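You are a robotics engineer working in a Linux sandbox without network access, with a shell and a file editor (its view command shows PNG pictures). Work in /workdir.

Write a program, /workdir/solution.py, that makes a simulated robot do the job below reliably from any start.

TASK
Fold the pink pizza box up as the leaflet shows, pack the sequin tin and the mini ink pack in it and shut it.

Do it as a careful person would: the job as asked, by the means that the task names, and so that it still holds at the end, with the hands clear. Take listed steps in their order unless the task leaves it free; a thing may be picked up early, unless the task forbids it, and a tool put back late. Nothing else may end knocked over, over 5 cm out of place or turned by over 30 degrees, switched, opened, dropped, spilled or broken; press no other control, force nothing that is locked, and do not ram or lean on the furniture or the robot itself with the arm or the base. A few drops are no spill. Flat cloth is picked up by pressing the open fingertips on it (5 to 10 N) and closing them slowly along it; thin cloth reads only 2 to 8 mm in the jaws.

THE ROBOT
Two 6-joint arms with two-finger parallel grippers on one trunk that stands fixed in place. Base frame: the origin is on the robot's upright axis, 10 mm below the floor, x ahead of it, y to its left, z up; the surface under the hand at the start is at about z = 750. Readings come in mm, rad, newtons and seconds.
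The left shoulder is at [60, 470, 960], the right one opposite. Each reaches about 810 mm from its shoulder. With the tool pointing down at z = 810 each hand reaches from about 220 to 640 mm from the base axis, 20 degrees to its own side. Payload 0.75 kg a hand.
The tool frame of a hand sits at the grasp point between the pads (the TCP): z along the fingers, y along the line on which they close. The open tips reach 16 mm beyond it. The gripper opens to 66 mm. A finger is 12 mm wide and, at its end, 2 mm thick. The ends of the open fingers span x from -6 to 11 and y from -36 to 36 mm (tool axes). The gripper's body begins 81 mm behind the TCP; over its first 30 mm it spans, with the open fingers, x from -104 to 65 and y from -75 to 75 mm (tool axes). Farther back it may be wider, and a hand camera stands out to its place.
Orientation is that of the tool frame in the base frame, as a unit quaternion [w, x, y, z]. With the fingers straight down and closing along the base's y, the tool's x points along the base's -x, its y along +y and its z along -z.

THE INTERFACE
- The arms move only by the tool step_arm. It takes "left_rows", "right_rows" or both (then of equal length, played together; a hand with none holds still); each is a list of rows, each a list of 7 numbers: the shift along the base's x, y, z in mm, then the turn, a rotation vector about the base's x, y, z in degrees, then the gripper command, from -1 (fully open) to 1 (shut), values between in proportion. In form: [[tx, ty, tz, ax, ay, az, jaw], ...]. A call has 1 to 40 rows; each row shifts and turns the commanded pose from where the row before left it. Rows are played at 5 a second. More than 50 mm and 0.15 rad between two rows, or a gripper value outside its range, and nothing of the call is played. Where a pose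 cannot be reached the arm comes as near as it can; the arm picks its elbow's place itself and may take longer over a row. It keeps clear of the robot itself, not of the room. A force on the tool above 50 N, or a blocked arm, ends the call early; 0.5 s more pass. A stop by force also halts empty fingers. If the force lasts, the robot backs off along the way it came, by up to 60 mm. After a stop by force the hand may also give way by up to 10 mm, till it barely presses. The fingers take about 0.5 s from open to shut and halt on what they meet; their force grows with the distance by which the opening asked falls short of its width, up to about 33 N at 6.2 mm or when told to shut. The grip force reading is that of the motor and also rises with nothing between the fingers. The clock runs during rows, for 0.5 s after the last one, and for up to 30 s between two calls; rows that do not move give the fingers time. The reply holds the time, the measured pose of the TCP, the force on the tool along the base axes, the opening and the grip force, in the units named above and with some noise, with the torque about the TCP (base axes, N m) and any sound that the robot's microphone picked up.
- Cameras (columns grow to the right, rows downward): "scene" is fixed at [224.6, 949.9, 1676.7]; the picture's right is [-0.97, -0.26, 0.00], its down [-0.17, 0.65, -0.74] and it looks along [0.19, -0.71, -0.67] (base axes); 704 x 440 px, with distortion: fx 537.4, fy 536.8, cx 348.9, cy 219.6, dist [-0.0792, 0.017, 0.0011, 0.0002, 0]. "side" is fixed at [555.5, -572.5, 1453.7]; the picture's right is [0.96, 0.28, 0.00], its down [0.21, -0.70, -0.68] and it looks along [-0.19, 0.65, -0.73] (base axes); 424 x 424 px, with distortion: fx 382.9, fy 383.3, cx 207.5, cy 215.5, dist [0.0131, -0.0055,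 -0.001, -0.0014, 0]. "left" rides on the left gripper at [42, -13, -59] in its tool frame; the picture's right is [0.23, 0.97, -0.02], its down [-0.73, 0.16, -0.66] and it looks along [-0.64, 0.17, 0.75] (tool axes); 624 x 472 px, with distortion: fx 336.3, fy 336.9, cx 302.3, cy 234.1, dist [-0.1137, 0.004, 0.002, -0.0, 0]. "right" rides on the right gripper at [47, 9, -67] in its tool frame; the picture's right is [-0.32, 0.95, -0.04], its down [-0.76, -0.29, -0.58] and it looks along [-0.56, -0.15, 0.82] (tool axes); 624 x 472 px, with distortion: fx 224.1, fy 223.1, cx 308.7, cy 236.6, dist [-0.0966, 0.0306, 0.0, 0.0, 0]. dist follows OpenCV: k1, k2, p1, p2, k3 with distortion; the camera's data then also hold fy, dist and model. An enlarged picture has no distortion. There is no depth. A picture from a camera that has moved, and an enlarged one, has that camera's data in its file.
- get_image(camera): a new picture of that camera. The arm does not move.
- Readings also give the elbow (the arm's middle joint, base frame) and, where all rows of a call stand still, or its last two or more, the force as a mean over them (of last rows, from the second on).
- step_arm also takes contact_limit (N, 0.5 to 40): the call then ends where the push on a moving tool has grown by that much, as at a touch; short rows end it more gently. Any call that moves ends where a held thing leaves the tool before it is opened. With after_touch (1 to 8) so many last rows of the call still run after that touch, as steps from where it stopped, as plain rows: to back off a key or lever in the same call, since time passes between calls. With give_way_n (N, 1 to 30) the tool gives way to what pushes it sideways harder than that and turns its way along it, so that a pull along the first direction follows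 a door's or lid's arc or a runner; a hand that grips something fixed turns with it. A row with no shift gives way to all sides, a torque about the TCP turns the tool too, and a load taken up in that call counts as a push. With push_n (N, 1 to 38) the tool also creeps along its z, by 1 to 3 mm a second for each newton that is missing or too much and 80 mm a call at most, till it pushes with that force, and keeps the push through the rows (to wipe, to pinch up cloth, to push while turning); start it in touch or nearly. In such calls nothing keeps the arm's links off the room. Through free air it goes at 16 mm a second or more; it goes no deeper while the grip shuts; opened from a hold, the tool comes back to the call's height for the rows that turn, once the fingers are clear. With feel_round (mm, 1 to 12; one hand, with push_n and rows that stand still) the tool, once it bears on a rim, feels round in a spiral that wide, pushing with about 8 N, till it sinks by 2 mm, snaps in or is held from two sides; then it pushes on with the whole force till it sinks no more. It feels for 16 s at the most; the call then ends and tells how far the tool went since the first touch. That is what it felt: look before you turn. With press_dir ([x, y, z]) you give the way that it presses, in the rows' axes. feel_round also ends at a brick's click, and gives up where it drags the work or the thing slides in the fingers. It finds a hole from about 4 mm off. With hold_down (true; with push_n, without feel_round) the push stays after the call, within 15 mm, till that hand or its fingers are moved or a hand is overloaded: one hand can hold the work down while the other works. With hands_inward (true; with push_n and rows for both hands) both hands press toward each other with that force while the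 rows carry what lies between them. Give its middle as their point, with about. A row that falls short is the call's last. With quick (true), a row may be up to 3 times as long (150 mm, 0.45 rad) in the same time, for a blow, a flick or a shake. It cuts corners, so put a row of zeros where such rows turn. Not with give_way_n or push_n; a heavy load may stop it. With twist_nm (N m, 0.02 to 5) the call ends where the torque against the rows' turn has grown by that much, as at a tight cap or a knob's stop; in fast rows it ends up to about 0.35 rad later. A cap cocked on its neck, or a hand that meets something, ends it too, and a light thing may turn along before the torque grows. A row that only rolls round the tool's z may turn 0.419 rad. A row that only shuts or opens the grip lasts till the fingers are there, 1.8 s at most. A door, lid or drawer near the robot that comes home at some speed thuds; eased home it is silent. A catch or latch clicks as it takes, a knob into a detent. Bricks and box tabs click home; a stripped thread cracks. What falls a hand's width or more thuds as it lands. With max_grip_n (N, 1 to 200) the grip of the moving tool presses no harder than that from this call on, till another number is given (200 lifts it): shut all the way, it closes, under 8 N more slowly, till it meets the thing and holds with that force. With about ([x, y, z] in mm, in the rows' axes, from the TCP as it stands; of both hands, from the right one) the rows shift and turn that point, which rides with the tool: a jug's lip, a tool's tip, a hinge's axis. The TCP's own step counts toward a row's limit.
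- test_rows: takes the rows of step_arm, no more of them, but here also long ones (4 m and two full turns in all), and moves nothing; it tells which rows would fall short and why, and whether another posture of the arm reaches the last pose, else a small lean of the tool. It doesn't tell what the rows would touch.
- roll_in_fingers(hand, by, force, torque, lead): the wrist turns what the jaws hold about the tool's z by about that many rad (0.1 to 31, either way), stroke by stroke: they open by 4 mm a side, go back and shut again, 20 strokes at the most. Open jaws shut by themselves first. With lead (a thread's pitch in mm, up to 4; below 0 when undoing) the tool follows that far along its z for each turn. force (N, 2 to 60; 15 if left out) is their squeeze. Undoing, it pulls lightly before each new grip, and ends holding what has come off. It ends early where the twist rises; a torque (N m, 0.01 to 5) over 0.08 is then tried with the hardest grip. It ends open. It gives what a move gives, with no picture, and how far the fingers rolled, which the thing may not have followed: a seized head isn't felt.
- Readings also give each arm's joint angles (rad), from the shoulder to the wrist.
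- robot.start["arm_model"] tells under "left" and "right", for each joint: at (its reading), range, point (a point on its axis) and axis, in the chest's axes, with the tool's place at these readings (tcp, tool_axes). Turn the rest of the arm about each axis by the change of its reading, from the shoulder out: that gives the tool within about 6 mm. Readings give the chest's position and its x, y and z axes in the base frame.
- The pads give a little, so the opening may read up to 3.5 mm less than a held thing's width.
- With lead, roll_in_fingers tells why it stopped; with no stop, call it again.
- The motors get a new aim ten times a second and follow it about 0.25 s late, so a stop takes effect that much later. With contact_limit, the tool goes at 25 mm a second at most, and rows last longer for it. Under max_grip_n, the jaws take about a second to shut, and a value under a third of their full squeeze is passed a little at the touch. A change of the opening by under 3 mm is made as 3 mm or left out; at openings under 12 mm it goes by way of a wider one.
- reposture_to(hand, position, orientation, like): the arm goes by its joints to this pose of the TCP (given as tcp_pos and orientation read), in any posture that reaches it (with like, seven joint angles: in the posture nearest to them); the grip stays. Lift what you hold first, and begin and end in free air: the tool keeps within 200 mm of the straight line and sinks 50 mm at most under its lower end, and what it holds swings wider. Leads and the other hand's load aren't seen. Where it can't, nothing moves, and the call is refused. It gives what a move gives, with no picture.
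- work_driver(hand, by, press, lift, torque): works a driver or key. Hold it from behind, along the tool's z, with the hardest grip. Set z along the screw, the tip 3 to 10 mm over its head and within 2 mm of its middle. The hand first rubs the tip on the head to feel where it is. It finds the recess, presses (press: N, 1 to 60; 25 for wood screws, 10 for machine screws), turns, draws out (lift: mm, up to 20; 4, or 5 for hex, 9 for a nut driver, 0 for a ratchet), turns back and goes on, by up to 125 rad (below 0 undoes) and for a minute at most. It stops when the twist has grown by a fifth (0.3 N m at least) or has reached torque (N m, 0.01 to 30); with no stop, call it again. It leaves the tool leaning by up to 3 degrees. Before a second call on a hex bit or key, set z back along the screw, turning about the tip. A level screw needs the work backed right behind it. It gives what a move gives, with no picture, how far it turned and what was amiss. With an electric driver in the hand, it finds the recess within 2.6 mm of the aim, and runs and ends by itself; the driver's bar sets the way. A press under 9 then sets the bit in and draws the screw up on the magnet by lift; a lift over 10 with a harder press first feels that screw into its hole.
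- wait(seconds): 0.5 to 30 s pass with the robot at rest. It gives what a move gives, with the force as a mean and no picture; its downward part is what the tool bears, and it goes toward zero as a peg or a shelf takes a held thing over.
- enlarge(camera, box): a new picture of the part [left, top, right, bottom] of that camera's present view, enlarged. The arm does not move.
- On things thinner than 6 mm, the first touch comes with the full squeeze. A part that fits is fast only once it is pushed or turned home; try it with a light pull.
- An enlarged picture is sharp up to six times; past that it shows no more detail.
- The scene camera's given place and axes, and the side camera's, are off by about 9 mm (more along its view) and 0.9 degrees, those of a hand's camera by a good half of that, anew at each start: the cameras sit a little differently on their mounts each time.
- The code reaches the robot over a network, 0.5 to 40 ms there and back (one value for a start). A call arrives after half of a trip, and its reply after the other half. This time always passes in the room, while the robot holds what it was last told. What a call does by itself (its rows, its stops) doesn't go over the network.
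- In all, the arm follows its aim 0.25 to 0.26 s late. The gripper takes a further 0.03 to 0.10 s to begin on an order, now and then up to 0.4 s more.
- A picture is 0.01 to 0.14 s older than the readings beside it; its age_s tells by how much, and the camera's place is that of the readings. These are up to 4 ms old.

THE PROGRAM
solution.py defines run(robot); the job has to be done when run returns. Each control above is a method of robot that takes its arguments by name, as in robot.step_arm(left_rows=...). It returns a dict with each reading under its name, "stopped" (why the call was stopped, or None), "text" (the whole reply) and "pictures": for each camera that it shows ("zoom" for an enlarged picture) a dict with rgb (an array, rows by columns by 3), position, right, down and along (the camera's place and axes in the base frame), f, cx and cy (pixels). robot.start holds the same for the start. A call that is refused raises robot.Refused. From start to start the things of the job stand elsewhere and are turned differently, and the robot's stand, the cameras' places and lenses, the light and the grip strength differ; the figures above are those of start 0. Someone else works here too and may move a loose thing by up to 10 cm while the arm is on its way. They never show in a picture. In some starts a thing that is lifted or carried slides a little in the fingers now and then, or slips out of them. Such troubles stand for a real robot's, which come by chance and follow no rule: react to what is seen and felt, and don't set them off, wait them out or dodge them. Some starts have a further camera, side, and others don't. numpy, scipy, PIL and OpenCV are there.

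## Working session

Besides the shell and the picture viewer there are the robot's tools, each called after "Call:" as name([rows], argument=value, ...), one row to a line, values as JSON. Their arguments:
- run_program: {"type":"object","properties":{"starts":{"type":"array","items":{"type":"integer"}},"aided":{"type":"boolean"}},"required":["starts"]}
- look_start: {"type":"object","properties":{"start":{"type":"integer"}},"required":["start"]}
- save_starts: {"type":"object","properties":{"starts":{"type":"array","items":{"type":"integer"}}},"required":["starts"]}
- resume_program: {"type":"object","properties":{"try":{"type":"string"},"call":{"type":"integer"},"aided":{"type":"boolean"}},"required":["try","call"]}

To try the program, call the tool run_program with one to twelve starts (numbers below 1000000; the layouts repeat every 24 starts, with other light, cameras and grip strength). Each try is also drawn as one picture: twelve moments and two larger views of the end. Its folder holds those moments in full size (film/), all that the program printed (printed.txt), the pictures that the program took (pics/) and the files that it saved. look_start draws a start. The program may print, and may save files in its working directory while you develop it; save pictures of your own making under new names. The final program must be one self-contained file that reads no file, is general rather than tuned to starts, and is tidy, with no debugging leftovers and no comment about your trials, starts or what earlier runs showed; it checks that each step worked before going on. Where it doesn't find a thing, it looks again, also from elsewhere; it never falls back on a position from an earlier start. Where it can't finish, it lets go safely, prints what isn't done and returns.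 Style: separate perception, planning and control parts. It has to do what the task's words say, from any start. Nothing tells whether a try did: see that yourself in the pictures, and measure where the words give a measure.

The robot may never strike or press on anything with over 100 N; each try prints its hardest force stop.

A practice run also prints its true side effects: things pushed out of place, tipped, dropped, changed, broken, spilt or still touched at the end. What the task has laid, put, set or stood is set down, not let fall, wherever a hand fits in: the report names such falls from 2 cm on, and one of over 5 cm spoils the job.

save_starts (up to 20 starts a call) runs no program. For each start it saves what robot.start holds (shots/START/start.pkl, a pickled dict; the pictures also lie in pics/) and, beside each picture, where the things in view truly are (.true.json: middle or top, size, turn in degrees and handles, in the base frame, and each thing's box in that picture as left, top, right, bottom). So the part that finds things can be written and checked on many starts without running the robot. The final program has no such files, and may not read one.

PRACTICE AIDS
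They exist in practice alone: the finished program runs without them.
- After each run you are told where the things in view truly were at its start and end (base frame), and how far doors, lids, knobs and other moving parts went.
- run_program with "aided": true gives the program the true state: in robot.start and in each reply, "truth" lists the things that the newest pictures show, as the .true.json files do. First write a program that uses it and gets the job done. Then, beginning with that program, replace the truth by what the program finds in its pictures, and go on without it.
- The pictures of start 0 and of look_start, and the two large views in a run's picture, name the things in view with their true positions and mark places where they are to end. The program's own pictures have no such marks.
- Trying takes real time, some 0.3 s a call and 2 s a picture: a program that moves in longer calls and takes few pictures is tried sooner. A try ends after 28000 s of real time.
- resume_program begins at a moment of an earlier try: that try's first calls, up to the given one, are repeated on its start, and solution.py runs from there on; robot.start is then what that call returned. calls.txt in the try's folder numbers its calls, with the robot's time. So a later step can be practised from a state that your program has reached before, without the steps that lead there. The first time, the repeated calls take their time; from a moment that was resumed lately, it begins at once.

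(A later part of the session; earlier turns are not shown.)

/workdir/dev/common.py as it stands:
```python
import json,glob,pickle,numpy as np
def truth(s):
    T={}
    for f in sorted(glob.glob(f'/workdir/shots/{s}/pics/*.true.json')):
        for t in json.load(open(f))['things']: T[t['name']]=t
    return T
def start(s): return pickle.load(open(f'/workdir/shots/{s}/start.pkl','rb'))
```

View /workdir/dev/a.png

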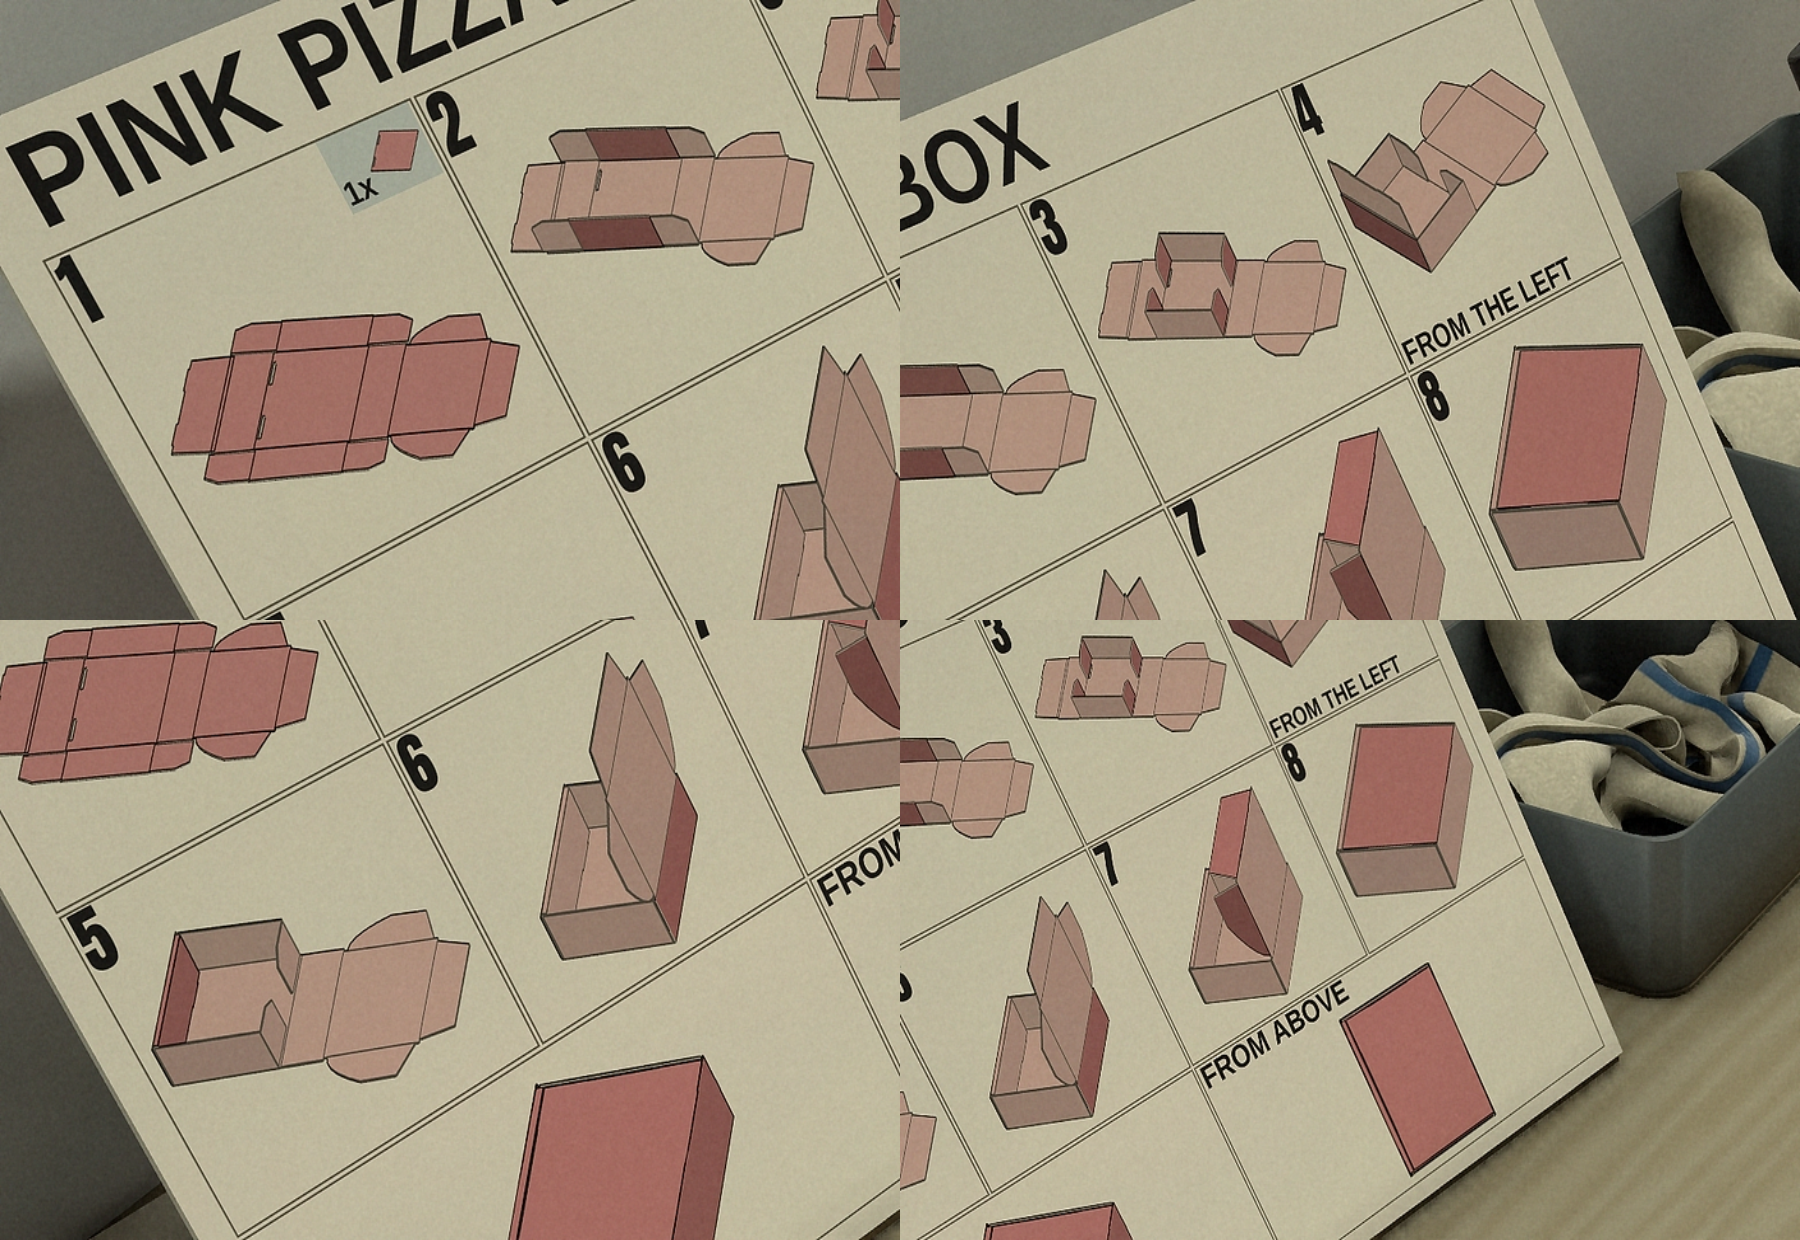

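View /workdir/dev/b.png

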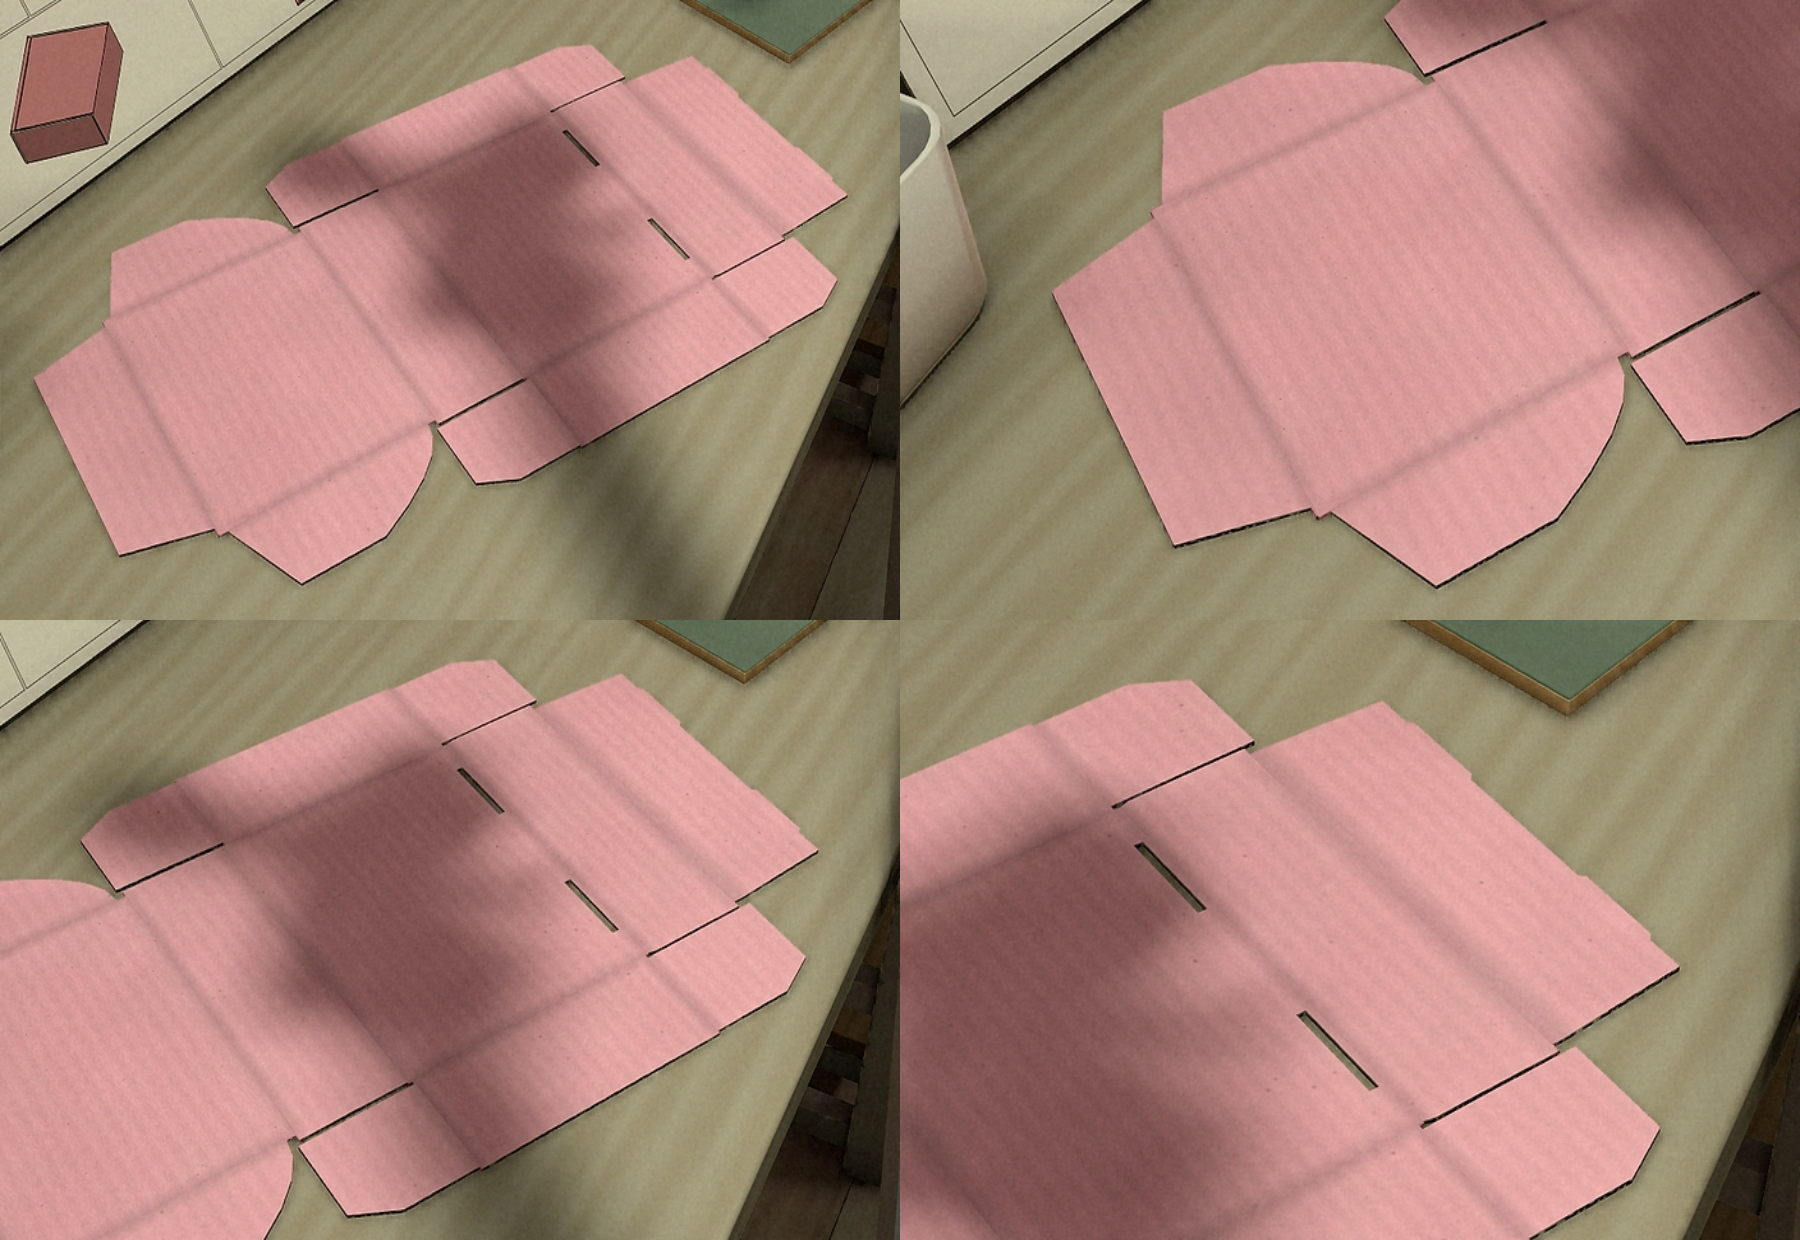

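```bash
cd /workdir/dev && python3 -c "
from common import *
import collections
A=collections.defaultdict(list)
for s in range(24):
    T=truth(s); b=T['pink pizza box']; c=np.array(b['centre'])
    # yaw from pivots
    P=[np.array(T[n][k][:2]) for n in ('pink pizza box inner wall','pink pizza box lid') if n in T for k in ('centre',)]
    a=np.radians(b['yaw'])
    if len(P)==2: d=P[1]-P[0]; a=np.arctan2(d[1],d[0])-np.pi/2
    R=np.array([[np.cos(a),np.sin(a),0],[-np.sin(a),np.cos(a),0],[0,0,1]])
    for n,t in T.items():
        if 'pizza box ' in n:
            for k in ('centre','pivot','top'):
                if k in t: A[n,k].append(R@(np.array(t[k])-c))
            if 'handles' in t: A[n,'h'].append(R@(np.array(t['handles'][0])-c))
    print(s,[(n,t.get('centre'),t.get('size'),t.get('yaw')) for n,t in T.items() if 'pizza box' not in n and n not in('sequin tin','mini ink pack')])
for k in sorted(A): print(k,len(A[k]),np.mean(A[k],0).round(1),np.std(A[k],0).round(1))
"; python3 -c "import mujoco" ; python3 -c "import numba"; python3 -c "import matplotlib"; which gcc g++ cc
```

```text
0 [('small project board', [444.0, -245.0, 753.0], [156.0, 201.0, 8.0], 44.0)]
1 [('small project board', [395.0, -15.0, 752.0], [157.0, 209.0, 8.0], 92.0)]
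2 [('iron stand base', [504.0, -618.0, 794.0], [160.0, 70.0, 102.0], -70.0), ('brass tube', [508.0, -738.0, 775.0], [14.0, 14.0, 65.0], -137.0), ('pink dotty washi roll', [449.0, -757.0, 750.0], [44.0, 43.0, 14.0], 46.0)]
3 [('small project board', [415.0, -117.0, 747.0], [158.0, 208.0, 9.0], 46.0)]
4 [('small project board', [354.0, -245.0, 753.0], [140.0, 191.0, 9.0], -153.0)]
5 [('small project board', [343.0, -245.0, 753.0], [155.0, 203.0, 8.0], -45.0)]
6 [('small project board', [336.0, -203.0, 740.0], [152.0, 205.0, 9.0], -109.0)]
7 [('small project board', [292.0, -316.0, 744.0], [148.0, 213.0, 8.0], 12.0), ('teal dotty washi roll', [311.0, -610.0, 747.0], [47.0, 45.0, 15.0], -123.0)]
8 [('small project board', [449.0, -207.0, 750.0], [141.0, 206.0, 8.0], -111.0), ('purple dotty washi roll', [314.0, -520.0, 754.0], [46.0, 45.0, 16.0], -11.0)]
9 [('small project board', [352.0, -185.0, 739.0], [152.0, 203.0, 8.0], -179.0)]
10 [('small project board', [307.0, -169.0, 739.0], [151.0, 194.0, 8.0], -2.0), ('tea towel', [587.0, -220.0, 762.0], None, None), ('grey tub', [584.0, -202.0, 775.0], [270.0, 220.0, 80.0], -97.0), ('teal dotty washi roll', [323.0, -479.0, 742.0], [47.0, 46.0, 15.0], -113.0)]
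11 [('small project board', [349.0, -252.0, 737.0], [160.0, 190.0, 8.0], -116.0)]
12 [('small project board', [362.0, -254.0, 748.0], [158.0, 207.0, 8.0], 74.0)]
13 [('small project board', [431.0, -85.0, 748.0], [139.0, 205.0, 8.0], -137.0)]
14 [('small project board', [340.0, -218.0, 739.0], [143.0, 214.0, 7.0], 66.0)]
15 [('small project board', [361.0, -273.0, 741.0], [161.0, 190.0, 8.0], -105.0)]
16 [('tea towel', [606.0, -390.0, 773.0], None, None), ('grey tub', [604.0, -372.0, 786.0], [270.0, 220.0, 80.0], -103.0)]
17 [('small project board', [382.0, -301.0, 741.0], [162.0, 212.0, 7.0], 96.0)]
18 [('small project board', [415.0, -263.0, 750.0], [154.0, 188.0, 8.0], 30.0)]
19 [('small project board', [431.0, -258.0, 737.0], [147.0, 202.0, 8.0], -147.0)]
20 [('small project board', [345.0, -246.0, 736.0], [162.0, 197.0, 7.0], 30.0), ('teal dotty washi roll', [453.0, -522.0, 740.0], [44.0, 43.0, 15.0], -88.0)]
21 [('small project board', [471.0, -174.0, 747.0], [147.0, 198.0, 8.0], -177.0)]
22 [('small project board', [416.0, -126.0, 741.0], [150.0, 193.0, 8.0], 175.0)]
23 [('small project board', [485.0, -190.0, 735.0], [158.0, 194.0, 8.0], 122.0)]
('pink pizza box back wall', 'centre') 24 [ 0.  90.7  0. ] [0.4 0.4 0. ]
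('pink pizza box back wall', 'pivot') 24 [-0.  64.7  0. ] [0.4 0.5 0. ]
('pink pizza box front wall', 'centre') 23 [ -0.  -90.8   0. ] [0.5 0.4 0. ]
('pink pizza box front wall', 'pivot') 23 [  0.1 -64.6   0. ] [0.5 0.4 0. ]
('pink pizza box inner wall', 'centre') 22 [ 1.000e-01 -1.471e+02  0.000e+00] [0.7 0.4 0. ]
('pink pizza box inner wall', 'h') 22 [ 1.000e-01 -1.646e+02  0.000e+00] [0.6 0.4 0. ]
('pink pizza box inner wall', 'pivot') 22 [ 1.000e-01 -1.214e+02  0.000e+00] [0.6 0.3 0. ]
('pink pizza box inside', 'top') 24 [0.1 1.3 1. ] [0.3 0.4 0. ]
('pink pizza box left back ear', 'centre') 20 [-106.7   90.1    0. ] [0.4 0.5 0. ]
('pink pizza box left back ear', 'h') 20 [-96.2 111.3   0. ] [0.4 0.6 0. ]
('pink pizza box left back ear', 'pivot') 20 [-107.5   62.4    0. ] [0.4 0.6 0. ]
('pink pizza box left front ear', 'centre') 21 [-106.7  -91.6    0. ] [0.6 0.6 0. ]
('pink pizza box left front ear', 'h') 21 [ -96.  -114.2    0. ] [0.6 0.6 0. ]
('pink pizza box left front ear', 'pivot') 21 [-107.4  -62.3    0. ] [0.5 0.7 0. ]
('pink pizza box left lid wing', 'centre') 16 [-97.  181.3   0. ] [0.5 0.6 0. ]
('pink pizza box left lid wing', 'h') 16 [-114.4  193.9    0. ] [0.7 0.8 0. ]
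('pink pizza box left lid wing', 'pivot') 16 [-77.3 178.2   0. ] [0.7 0.5 0. ]
('pink pizza box left side', 'centre') 23 [-107.1   -0.     0. ] [0.3 0.6 0. ]
('pink pizza box left side', 'pivot') 23 [-81.1  -0.1   0. ] [0.3 0.6 0. ]
('pink pizza box lid', 'centre') 17 [ -0.  177.7   0. ] [0.4 0.4 0. ]
('pink pizza box lid', 'pivot') 17 [ -0.  116.7   0. ] [0.5 0.4 0. ]
('pink pizza box lid flap', 'centre') 4 [ -0.5 260.6   0. ] [0.4 0.2 0. ]
('pink pizza box lid flap', 'h') 4 [ -0.5 275.6   0. ] [0.6 0.3 0. ]
('pink pizza box lid flap', 'pivot') 4 [ -0.5 238.6   0. ] [0.4 0.2 0. ]
('pink pizza box right back ear', 'centre') 19 [106.7  90.    0. ] [0.4 0.4 0. ]
('pink pizza box right back ear', 'h') 19 [102.4 111.3   0. ] [0.4 0.4 0. ]
('pink pizza box right back ear', 'pivot') 19 [107.6  62.3   0. ] [0.4 0.4 0. ]
('pink pizza box right front ear', 'centre') 16 [106.8 -91.3   0. ] [0.5 0.3 0. ]
('pink pizza box right front ear', 'h') 16 [ 102.6 -114.1    0. ] [0.7 0.4 0. ]
('pink pizza box right front ear', 'pivot') 16 [107.5 -62.2   0. ] [0.5 0.4 0. ]
('pink pizza box right lid wing', 'centre') 4 [ 97.1 181.2   0. ] [0.4 0.2 0. ]
('pink pizza box right lid wing', 'h') 4 [114.2 193.9   0. ] [0.5 0.3 0. ]
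('pink pizza box right lid wing', 'pivot') 4 [ 77.1 178.1   0. ] [0.6 0.3 0. ]
('pink pizza box right side', 'centre') 21 [107.  -0.   0.] [0.5 0.4 0. ]
('pink pizza box right side', 'pivot') 21 [80.9 -0.   0. ] [0.4 0.4 0. ]
('pink pizza box wall top', 'centre') 23 [-1.000e-01 -1.191e+02  0.000e+00] [0.5 0.4 0. ]
('pink pizza box wall top', 'pivot') 23 [  -0.  -116.5    0. ] [0.6 0.4 0. ]
('pizza box leaflet', 'centre') 2 [289.8 -60.  132. ] [ 64.9 149.4   0. ]Traceback (most recent call last):
  File "<string>", line 1, in <module>
    import numba
ModuleNotFoundError: No module named 'numba'
Traceback (most recent call last):
  File "<string>", line 1, in <module>
    import matplotlib
ModuleNotFoundError: No module named 'matplotlib'
which: no gcc in (/usr/local/sbin:/usr/local/bin:/usr/sbin:/usr/bin:/sbin:/bin)
which: no g++ in (/usr/local/sbin:/usr/local/bin:/usr/sbin:/usr/bin:/sbin:/bin)
which: no cc in (/usr/local/sbin:/usr/local/bin:/usr/sbin:/usr/bin:/sbin:/bin)
```

```bash
cd /workdir && cat > solution.py <<'E'
import pickle,time,numpy as np
def run(robot):
    log=[robot.start]
    def call(n,**k):
        t=time.time()
        try: r=getattr(robot,n)(**k)
        except robot.Refused as e:
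            print('refused',e); return
        print(n,round(time.time()-t,2),r.get('time'),r.get('left_tcp_pos'),r.get('left_orientation'),r.get('left_force'),r.get('left_grip_width'),r['stopped'],list(r['pictures']))
        log.append(r); return r
    r=call('step_arm',left_rows=[[0,0,0,0,0,0,-1]]*2)
    print(r['text'],[k for k in r])
    for i in range(3): r=call('step_arm',left_rows=[[0,0,0,0,0,0,-1]]*2)
    r=call('step_arm',left_rows=[[10,0,-10,0,3,0,-1]]*10)
    for i in range(3): r=call('step_arm',left_rows=[[0,0,0,0,0,0,-1]]*2)
    for i in range(6): r=call('step_arm',left_rows=[[1,0,0,0,0,0,-1]]*1)
    r=call('get_image',camera='left'); print(r['text'],[k for k in r])
    r=call('test_rows',left_rows=[[100,0,0,0,0,0,-1]]*5); print(r)
    r=call('enlarge',camera='left',box=[150,50,450,280])
    r=call('step_arm',left_rows=[[0,0,0,0,0,0,1]]*2)
    r=call('get_image',camera='left')
    r=call('get_image',camera='side')
    r=call('get_image',camera='scene')
    r=call('wait',seconds=0.5); print(r['text'],[k for k in r])
    pickle.dump(log,open('log.pkl','wb'))
E
```

```text
(no output)
```

Call:
run_program(starts=[17], aided=true)

```text
start 17: the program ran to its end; ended at 16 s after 22 calls; force stops 0; side effects: none; picture: runs/004_start17/film.png
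truly, at the start (base frame, mm): pink pizza box middle [309.0, 43.0, 738.0], turned -7.0 degrees; sequin tin middle [443.0, -301.0, 752.0], turned -84.0 degrees; pink pizza box inside top [310.0, 45.0, 739.0], turned -7.0 degrees; mini ink pack middle [332.0, -324.0, 753.0], turned 147.0 degrees; pink pizza box right side middle [416.0, 31.0, 738.0], turned to -0.0 degrees (shut 90.0, open 0.0); pink pizza box back wall middle [320.0, 133.0, 738.0], turned to -0.0 degrees (shut 90.0, open 0.0); small project board middle [382.0, -301.0, 741.0], turned 96.0 degrees; pink pizza box front wall middle [299.0, -47.0, 738.0], turned to -0.0 degrees (shut 90.0, open 0.0); pink pizza box right back ear middle [426.0, 120.0, 738.0], turned to 0.0 degrees (shut 90.0, open 0.0); pink pizza box right front ear middle [405.0, -60.0, 738.0], turned to -0.0 degrees (shut 90.0, open 0.0); pink pizza box wall top middle [295.0, -75.0, 738.0], turned to -0.0 degrees (shut 90.0, open 0.0); pink pizza box left side middle [203.0, 56.0, 738.0], turned to -0.0 degrees (shut 90.0, open 0.0); pink pizza box inner wall middle [292.0, -103.0, 738.0], turned to -0.0 degrees (shut 90.0, open 0.0); pink pizza box left back ear middle [214.0, 145.0, 738.0], turned to 0.0 degrees (shut 90.0, open 0.0); pink pizza box left front ear middle [193.0, -35.0, 738.0], turned to -0.0 degrees (shut 90.0, open 0.0); pink pizza box lid middle [330.0, 220.0, 738.0], turned to 0.0 degrees (shut 90.0, open 0.0)
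truly, at the end (base frame, mm): pink pizza box middle [309.0, 43.0, 738.0], turned -7.0 degrees; sequin tin middle [443.0, -301.0, 752.0], turned -84.0 degrees; pink pizza box inside top [310.0, 45.0, 739.0], turned -7.0 degrees; mini ink pack middle [332.0, -324.0, 753.0], turned 147.0 degrees; pink pizza box right side middle [416.0, 31.0, 738.0], turned to -0.0 degrees (shut 90.0, open 0.0); pink pizza box right back ear middle [426.0, 120.0, 738.0], turned to 0.0 degrees (shut 90.0, open 0.0); pink pizza box right front ear middle [405.0, -60.0, 738.0], turned to -0.0 degrees (shut 90.0, open 0.0); pink pizza box back wall middle [320.0, 133.0, 738.0], turned to -0.0 degrees (shut 90.0, open 0.0); pink pizza box front wall middle [299.0, -47.0, 738.0], turned to -0.0 degrees (shut 90.0, open 0.0); pink pizza box wall top middle [295.0, -75.0, 738.0], turned to -0.0 degrees (shut 90.0, open 0.0); pink pizza box right lid wing middle [427.0, 212.0, 738.0], turned to 0.0 degrees (shut 90.0, open 0.0); pink pizza box inner wall middle [292.0, -103.0, 738.0], turned to -0.0 degrees (shut 90.0, open 0.0); pink pizza box lid middle [330.0, 220.0, 738.0], turned to 0.0 degrees (shut 90.0, open 0.0); small project board middle [382.0, -301.0, 741.0], turned 96.0 degrees; pink pizza box left side middle [203.0, 56.0, 738.0], turned to -0.0 degrees (shut 90.0, open 0.0); pink pizza box left back ear middle [214.0, 145.0, 738.0], turned to 0.0 degrees (shut 90.0, open 0.0)
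truly, parts that move: pink pizza box right side turns from 90 (shut) to 0 (open) degrees: -0 at the start, -0 to -0 on the way, -0 at the end; pink pizza box back wall turns from 90 (shut) to 0 (open) degrees: -0 at the start, -0 to -0 on the way, -0 at the end; pink pizza box front wall turns from 90 (shut) to 0 (open) degrees: -0 at the start, -0 to -0 on the way, -0 at the end; pink pizza box right back ear turns from 90 (shut) to 0 (open) degrees: 0 at the start, 0 to 0 on the way, 0 at the end; pink pizza box right front ear turns from 90 (shut) to 0 (open) degrees: -0 at the start, -0 to -0 on the way, -0 at the end; pink pizza box wall top turns from 90 (shut) to 0 (open) degrees: -0 at the start, -0 to -0 on the way, -0 at the end; pink pizza box left side turns from 90 (shut) to 0 (open) degrees: -0 at the start, -0 to -0 on the way, -0 at the end; pink pizza box inner wall turns from 90 (shut) to 0 (open) degrees: -0 at the start, -0 to -0 on the way, -0 at the end
], 'yaw': 96.0, 'tilt': 0, 'foot_top_z': [737.0, 744.0]}, {'name': 'pink pizza box inner wall', 'centre': [292.0, -103.0, 738.0], 'handles': [[290.0, -120.0, 738.0]], 'moves': 'turns', 'axis': [-0.99, 0.12, 0.0], 'pivot': [295.0, -77.0, 738.0], 'now': -0.0, 'shut_open': [90.0, 0.0]}, {'name': 'pink pizza box lid', 'centre': [330.0, 220.0, 738.0], 'moves': 'turns', 'axis': [0.99, -0.12, 0.0], 'pivot': [323.0, 159.0, 738.0], 'now': 0.0, 'shut_open': [90.0, 0.0]}, {'name': 'pink pizza box left side', 'centre': [203.0, 56.0, 738.0], 'moves': 'turns', 'axis': [0.12, 0.99, 0.0], 'pivot': [229.0, 53.0, 738.0], 'now': -0.0, 'shut_open': [90.0, 0.0]}, {'name': 'pink pizza box left back ear', 'centre': [214.0, 145.0, 738.0], 'handles': [[227.0, 165.0, 738.0]], 'moves': 'turns', 'axis': [0.99, -0.12, 0.0], 'pivot':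 [210.0, 118.0, 738.0], 'now': 0.0, 'shut_open': [90.0, 0.0]}], 'pictures': {}}
enlarge 0.4 None None None None None None ['zoom']
step_arm 0.86 14.3 [396.7, 50.3, 967.2] [-0.122, -0.001, 0.993, 0.006] [-4.4, 3.8, -1.3] 0.0 None []
get_image 0.52 None None None None None None ['left']
get_image 0.35 None None None None None None ['side']
get_image 0.53 None None None None None None ['scene']
wait 0.65 15.5 [396.7, 50.3, 967.2] [-0.122, -0.001, 0.993, 0.006] [-4.2, 4.0, -2.3] 0.0 None []
time: 15.5
left_tcp_pos: [396.7, 50.3, 967.2]
left_orientation: [-0.122, -0.001, 0.993, 0.006]
left_force: [-4.2, 4.0, -2.3]
left_mean force: [-4.42, 4.17, -2.03]
left_ft_torque: [-0.26, -0.22, 0.1]
left_grip_width: 0.0
left_grip_force: 21.8
left_joint angles: [0.831, 1.0, 0.0, 0.269, 0.192, 2.04, 0.906]
left_elbow: [252.1, 260.0, 1072.0]
right_tcp_pos: [370.8, -359.8, 1028.6]
right_orientation: [-0.003, -0.001, 1.0, -0.002]
right_force: [1.1, -0.2, 0.8]
right_mean force: [0.71, -0.06, 0.74]
right_ft_torque: [0.06, 0.07, -0.01]
right_grip_width: 65.9
right_grip_force: 0.1
right_joint angles: [0.34, -0.086, 0.0, 1.775, -0.002, 1.461, 0.339]
right_elbow: [92.1, -459.1, 1264.0]
chest position: [0.0, -0.0, 959.9]
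chest axes: [[1.0, 0.0, 0.0], [0.0, 1.0, 0.0], [0.0, 0.0, 1.0]] ['stopped', 'text', 'time', 'left_tcp_pos', 'left_orientation', 'left_force', 'left_mean force', 'left_ft_torque', 'left_grip_width', 'left_grip_force', 'left_joint angles', 'left_elbow', 'right_tcp_pos', 'right_orientation', 'right_force', 'right_mean force', 'right_ft_torque', 'right_grip_width', 'right_grip_force', 'right_joint angles', 'right_elbow', 'chest position', 'chest axes', 'truth', 'pictures']
```

```bash
cd /workdir && cut -c1-700 runs/004_start17/printed.txt | grep -v '^\(left\|right\|chest\)'; ls runs/004_start17/pics; cd runs/004_start17; python3 -c "
import pickle,cv2,numpy as np
o=pickle.load(open('log.pkl','rb'))
z=[p['rgb'] for r in o[1:] for p in r['pictures'].values()]
print([a.shape for a in z])
z2=[cv2.resize(a,(624,472)) for a in z]
cv2.imwrite('../../dev/a.png',np.vstack([np.hstack(z2[:2]),np.hstack(z2[2:4])])[:,:,::-1])
print([len(r.get('truth',[])) for r in o])
"
```

```text
step_arm 0.59 1.0 [351.2, 46.7, 1015.5] [-0.004, 0.001, 1.0, 0.006] [3.2, -5.3, 2.9] 65.9 None []
time: 1.0
step_arm 0.57 1.9 [351.2, 46.7, 1015.5] [-0.004, 0.001, 1.0, 0.006] [3.2, -4.8, 3.0] 65.9 None []
step_arm 0.57 2.9 [351.2, 46.7, 1015.5] [-0.004, 0.001, 1.0, 0.006] [3.6, -5.7, 3.4] 65.9 None []
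step_arm 0.58 3.8 [351.2, 46.7, 1015.5] [-0.004, 0.001, 1.0, 0.006] [3.0, -5.0, 3.3] 65.9 None []
step_arm 1.06 5.3 [393.8, 48.2, 974.3] [-0.117, -0.001, 0.993, 0.002] [-8.3, 7.6, -1.9] 65.9 None []
step_arm 0.87 6.3 [393.7, 48.2, 974.2] [-0.118, 0.0, 0.993, 0.002] [-6.5, 6.3, -1.1] 65.9 None []
step_arm 0.57 7.2 [393.7, 48.2, 974.2] [-0.118, 0.0, 0.993, 0.002] [-6.6, 6.7, -1.2] 65.9 None []
step_arm 0.56 8.2 [393.7, 48.2, 974.2] [-0.118, 0.0, 0.993, 0.002] [-6.9, 7.8, -0.2] 65.9 None []
step_arm 0.47 8.9 [394.3, 48.9, 973.7] [-0.118, -0.001, 0.993, 0.002] [1.1, -2.1, 2.9] 65.9 None []
step_arm 0.47 9.7 [395.0, 49.3, 974.8] [-0.117, -0.001, 0.993, 0.002] [-6.4, 5.0, -0.6] 65.9 None []
step_arm 0.47 10.4 [395.7, 49.4, 973.8] [-0.118, -0.001, 0.993, 0.002] [-4.8, 4.5, -0.2] 65.9 None []
step_arm 0.8 11.4 [396.9, 50.3, 973.7] [-0.118, -0.002, 0.993, 0.002] [-4.2, 4.4, -0.3] 65.9 None []
step_arm 0.45 12.1 [396.9, 50.3, 973.5] [-0.118, -0.002, 0.993, 0.002] [-4.7, 4.2, 0.3] 65.9 None []
step_arm 0.47 12.8 [397.0, 50.3, 973.4] [-0.118, -0.002, 0.993, 0.002] [-3.8, 4.0, -0.3] 65.9 None []
get_image 0.52 None None None None None None ['left']
taken ['stopped', 'text', 'taken', 'truth', 'pictures']
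test_rows 0.13 None None None None None None []
{'stopped': None, 'text': 'left hand would fall short: row 1, 2, 3, 4, 5 (row 1: the arm is stretched; short by 101.0 mm and 0.0 rad; no clear posture reaches the last pose from here)', 'left hand would fall short': 'row 1, 2, 3, 4, 5 (row 1: the arm is stretched; short by 101.0 mm and 0.0 rad; no clear posture reaches the last pose from here)', 'truth': [{'name': 'pink pizza box', 'centre': [309.0, 43.0, 738.0], 'size': [162.0, 129.0, 2.0], 'yaw': -7.0, 'tilt': 0, 'foot_top_z': [737.0, 739.0]}, {'name': 'sequin tin', 'centre': [443.0, -301.0, 752.0], 'size': [50.0, 50.0, 16.0], 'yaw': -84.0, 'tilt': 0, 'foot_top_z': [744.0, 760.0]}, {'name': 'pink pizza box inside', 'top': [310.0, 45.0, 739
enlarge 0.4 None None None None None None ['zoom']
step_arm 0.86 14.3 [396.7, 50.3, 967.2] [-0.122, -0.001, 0.993, 0.006] [-4.4, 3.8, -1.3] 0.0 None []
get_image 0.52 None None None None None None ['left']
get_image 0.35 None None None None None None ['side']
get_image 0.53 None None None None None None ['scene']
wait 0.65 15.5 [396.7, 50.3, 967.2] [-0.122, -0.001, 0.993, 0.006] [-4.2, 4.0, -2.3] 0.0 None []
time: 15.5
000_left.json
000_left.png
000_right.json
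000_right.png
000_scene.json
000_scene.png
000_side.json
000_side.png
017_left.json
017_left.png
019_zoom.json
019_zoom.png
021_left.json
021_left.png
022_side.json
022_side.png
023_scene.json
023_scene.png
[(472, 624, 3), (471, 624, 3), (472, 624, 3), (424, 424, 3), (440, 704, 3)]
[16, 16, 16, 16, 16, 16, 16, 16, 16, 16, 16, 16, 16, 16, 16, 16, 16, 16, 16, 16, 16, 16, 16]
```

View /workdir/dev/a.png

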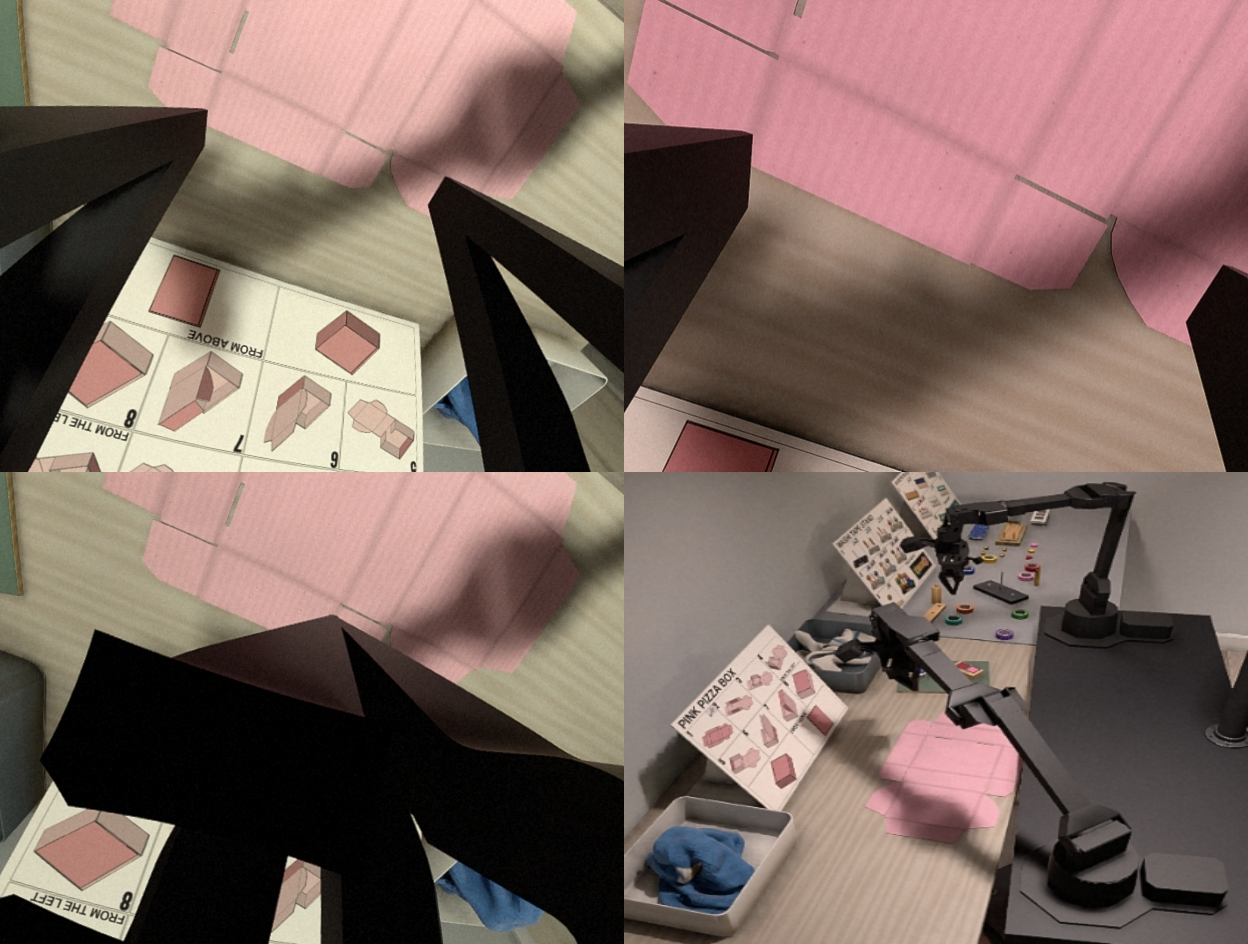

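```bash
cd /workdir/dev && cat > rect.py <<'E'
import pickle,cv2,numpy as np
from scipy.optimize import least_squares
from scipy.spatial.transform import Rotation as Rot
o=pickle.load(open('../runs/003_start16/zooms.pkl','rb'))
Z=[r['pictures']['zoom'] for r in o][5:]
for z in Z: print({k:v for k,v in z.items() if k!='rgb'})
a=np.radians(-42.0); Rb=Rot.from_rotvec([0,0,a]).as_matrix(); c=np.array([388,100,747.8])
def cam(z,x):
    R=np.array([z['right'],z['down'],z['along']]).T
    R=Rot.from_rotvec(x[:3]).as_matrix()@Rb.T@R; p=Rb.T@(z['position']-c)+x[3:6]
    return R,p
def back(i,uv,x):
    z=Z[i];R,p=cam(z,x)
    u=((uv[0]-900*(i%2))+.5)*704/900-.5; v=((uv[1]-620*(i//2))+.5)*442/620-.5
    d=R@np.array([(u-z['cx'])/z['f'],(v-z['cy'])/z.get('fy',z['f']),1]); return (p-d*p[2]/d[2])[:2]
pairs=[(1,(1053,291),(1173,544)),(1,(1164,110),(1437,585)),(1,(1270,66),(1556,519)),(1,(1151,213),(1318,517)),(1,(1385,20),(1686,441)),(1,(1424,74),(1630,358)),
(3,(1382,702),(1679,967)),(3,(1190,680),(1659,1127)),(3,(1124,686),(1631,1179)),(3,(1254,742),(1575,1047)),(3,(1111,807),(1421,1124))]
def res(x):
    r=[]
    for i,a,b in pairs:
        A=back(i,a,x);B=back(i,b,x); r+=[A[0]+B[0],A[1]-B[1]]
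    r+=[back(1,(1151,213),x)[1]-238.7,back(1,(1151,213),x)[0]-77.2,back(1,(1053,291),x)[1]-282.6,back(3,(1111,807),x)[1]+62.5]
    return np.r_[r,x[:3]/.03*.3,x[3:]/15*.3]
x=least_squares(res,np.zeros(6)).x; print(x,res(x).round(1))
for i,a,b in pairs: print(back(i,a,x).round(1),back(i,b,x).round(1))
S=4
ys,xs=np.meshgrid(np.arange(-185,295,1/S),np.arange(-140,140,1/S))
out=np.zeros(xs.shape+(3,),np.uint8)
for i in (0,2,1,3):
    z=Z[i];R,p=cam(z,x); P=(np.stack([xs,ys,0*xs],-1)-p)@R
    u=(P[...,0]/P[...,2]*z['f']+z['cx']).astype('f4');v=(P[...,1]/P[...,2]*z.get('fy',z['f'])+z['cy']).astype('f4')
    m=(u>0)&(u<703)&(v>0)&(v<441); out[m]=cv2.remap(z['rgb'],u,v,cv2.INTER_CUBIC)[m]
np.save('rect.npy',out)
for y in range(-180,295,20): cv2.line(out,((y+185)*S,0),((y+185)*S,12),(255,255,255),1); cv2.putText(out,str(y),((y+185)*S-14,26),0,.4,(255,255,255))
cv2.imwrite('a.png',out[:,:,::-1])
E
python3 rect.py
```

```text
{'position': array([ 226.5,  744.1, 1359.9]), 'right': array([-0.9642, -0.2652,  0.    ]), 'down': array([-0.1693,  0.6156, -0.7697]), 'along': array([ 0.2041, -0.7421, -0.6384]), 'f': 1180.4, 'cx': 410.1, 'cy': 79.7, 'age_s': 0.089}
{'position': array([ 226.5,  744.1, 1359.9]), 'right': array([-0.9642, -0.2652,  0.    ]), 'down': array([-0.1693,  0.6156, -0.7697]), 'along': array([ 0.2041, -0.7421, -0.6384]), 'f': 1693.3, 'cx': 669.4, 'cy': -64.4, 'age_s': 0.053}
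{'position': array([ 226.5,  744.1, 1359.9]), 'right': array([-0.9642, -0.2652,  0.    ]), 'down': array([-0.1693,  0.6156, -0.7697]), 'along': array([ 0.2041, -0.7421, -0.6384]), 'f': 1496.5, 'cx': 319.8, 'cy': 88.9, 'age_s': 0.083}
{'position': array([ 226.5,  744.1, 1359.9]), 'right': array([-0.9642, -0.2652,  0.    ]), 'down': array([-0.1693,  0.6156, -0.7697]), 'along': array([ 0.2041, -0.7421, -0.6384]), 'f': 2254.5, 'cx': 126.9, 'cy': 134.1, 'age_s': 0.103}
[-4.57308353e-03 -1.85753986e-02 -5.58340362e-03  7.71487754e+00
 -1.23981961e+01 -9.40188003e+00] [ 0.5 -0.4  1.1 -0.  -0.5 -1.  -1.9  0.6 -1.1  0.4  2.3  1.1 -0.7 -0.3
  0.3 -0.7  0.2  0.4 -0.8 -0.2  0.9  0.6  0.1 -0.5 -0.  -0.1 -0.  -0.2
 -0.1  0.2 -0.2 -0.2]
[ 61.7 282.6] [-61.2 283. ]
[124.1 215.5] [-123.   215.5]
[123.  170.1] [-123.4  171.1]
[ 76.7 238.8] [-78.6 238.2]
[120.7 119. ] [-121.8  118.6]
[ 84.  118.8] [-81.6 117.7]
[  75.6 -171.3] [ -76.3 -171. ]
[ 122.2 -122.1] [-121.8 -121.5]
[ 132.3 -100.9] [-132.1 -101.3]
[  83.2 -121.7] [ -84.  -121.5]
[ 83.1 -62.6] [-82.2 -63.2]
```

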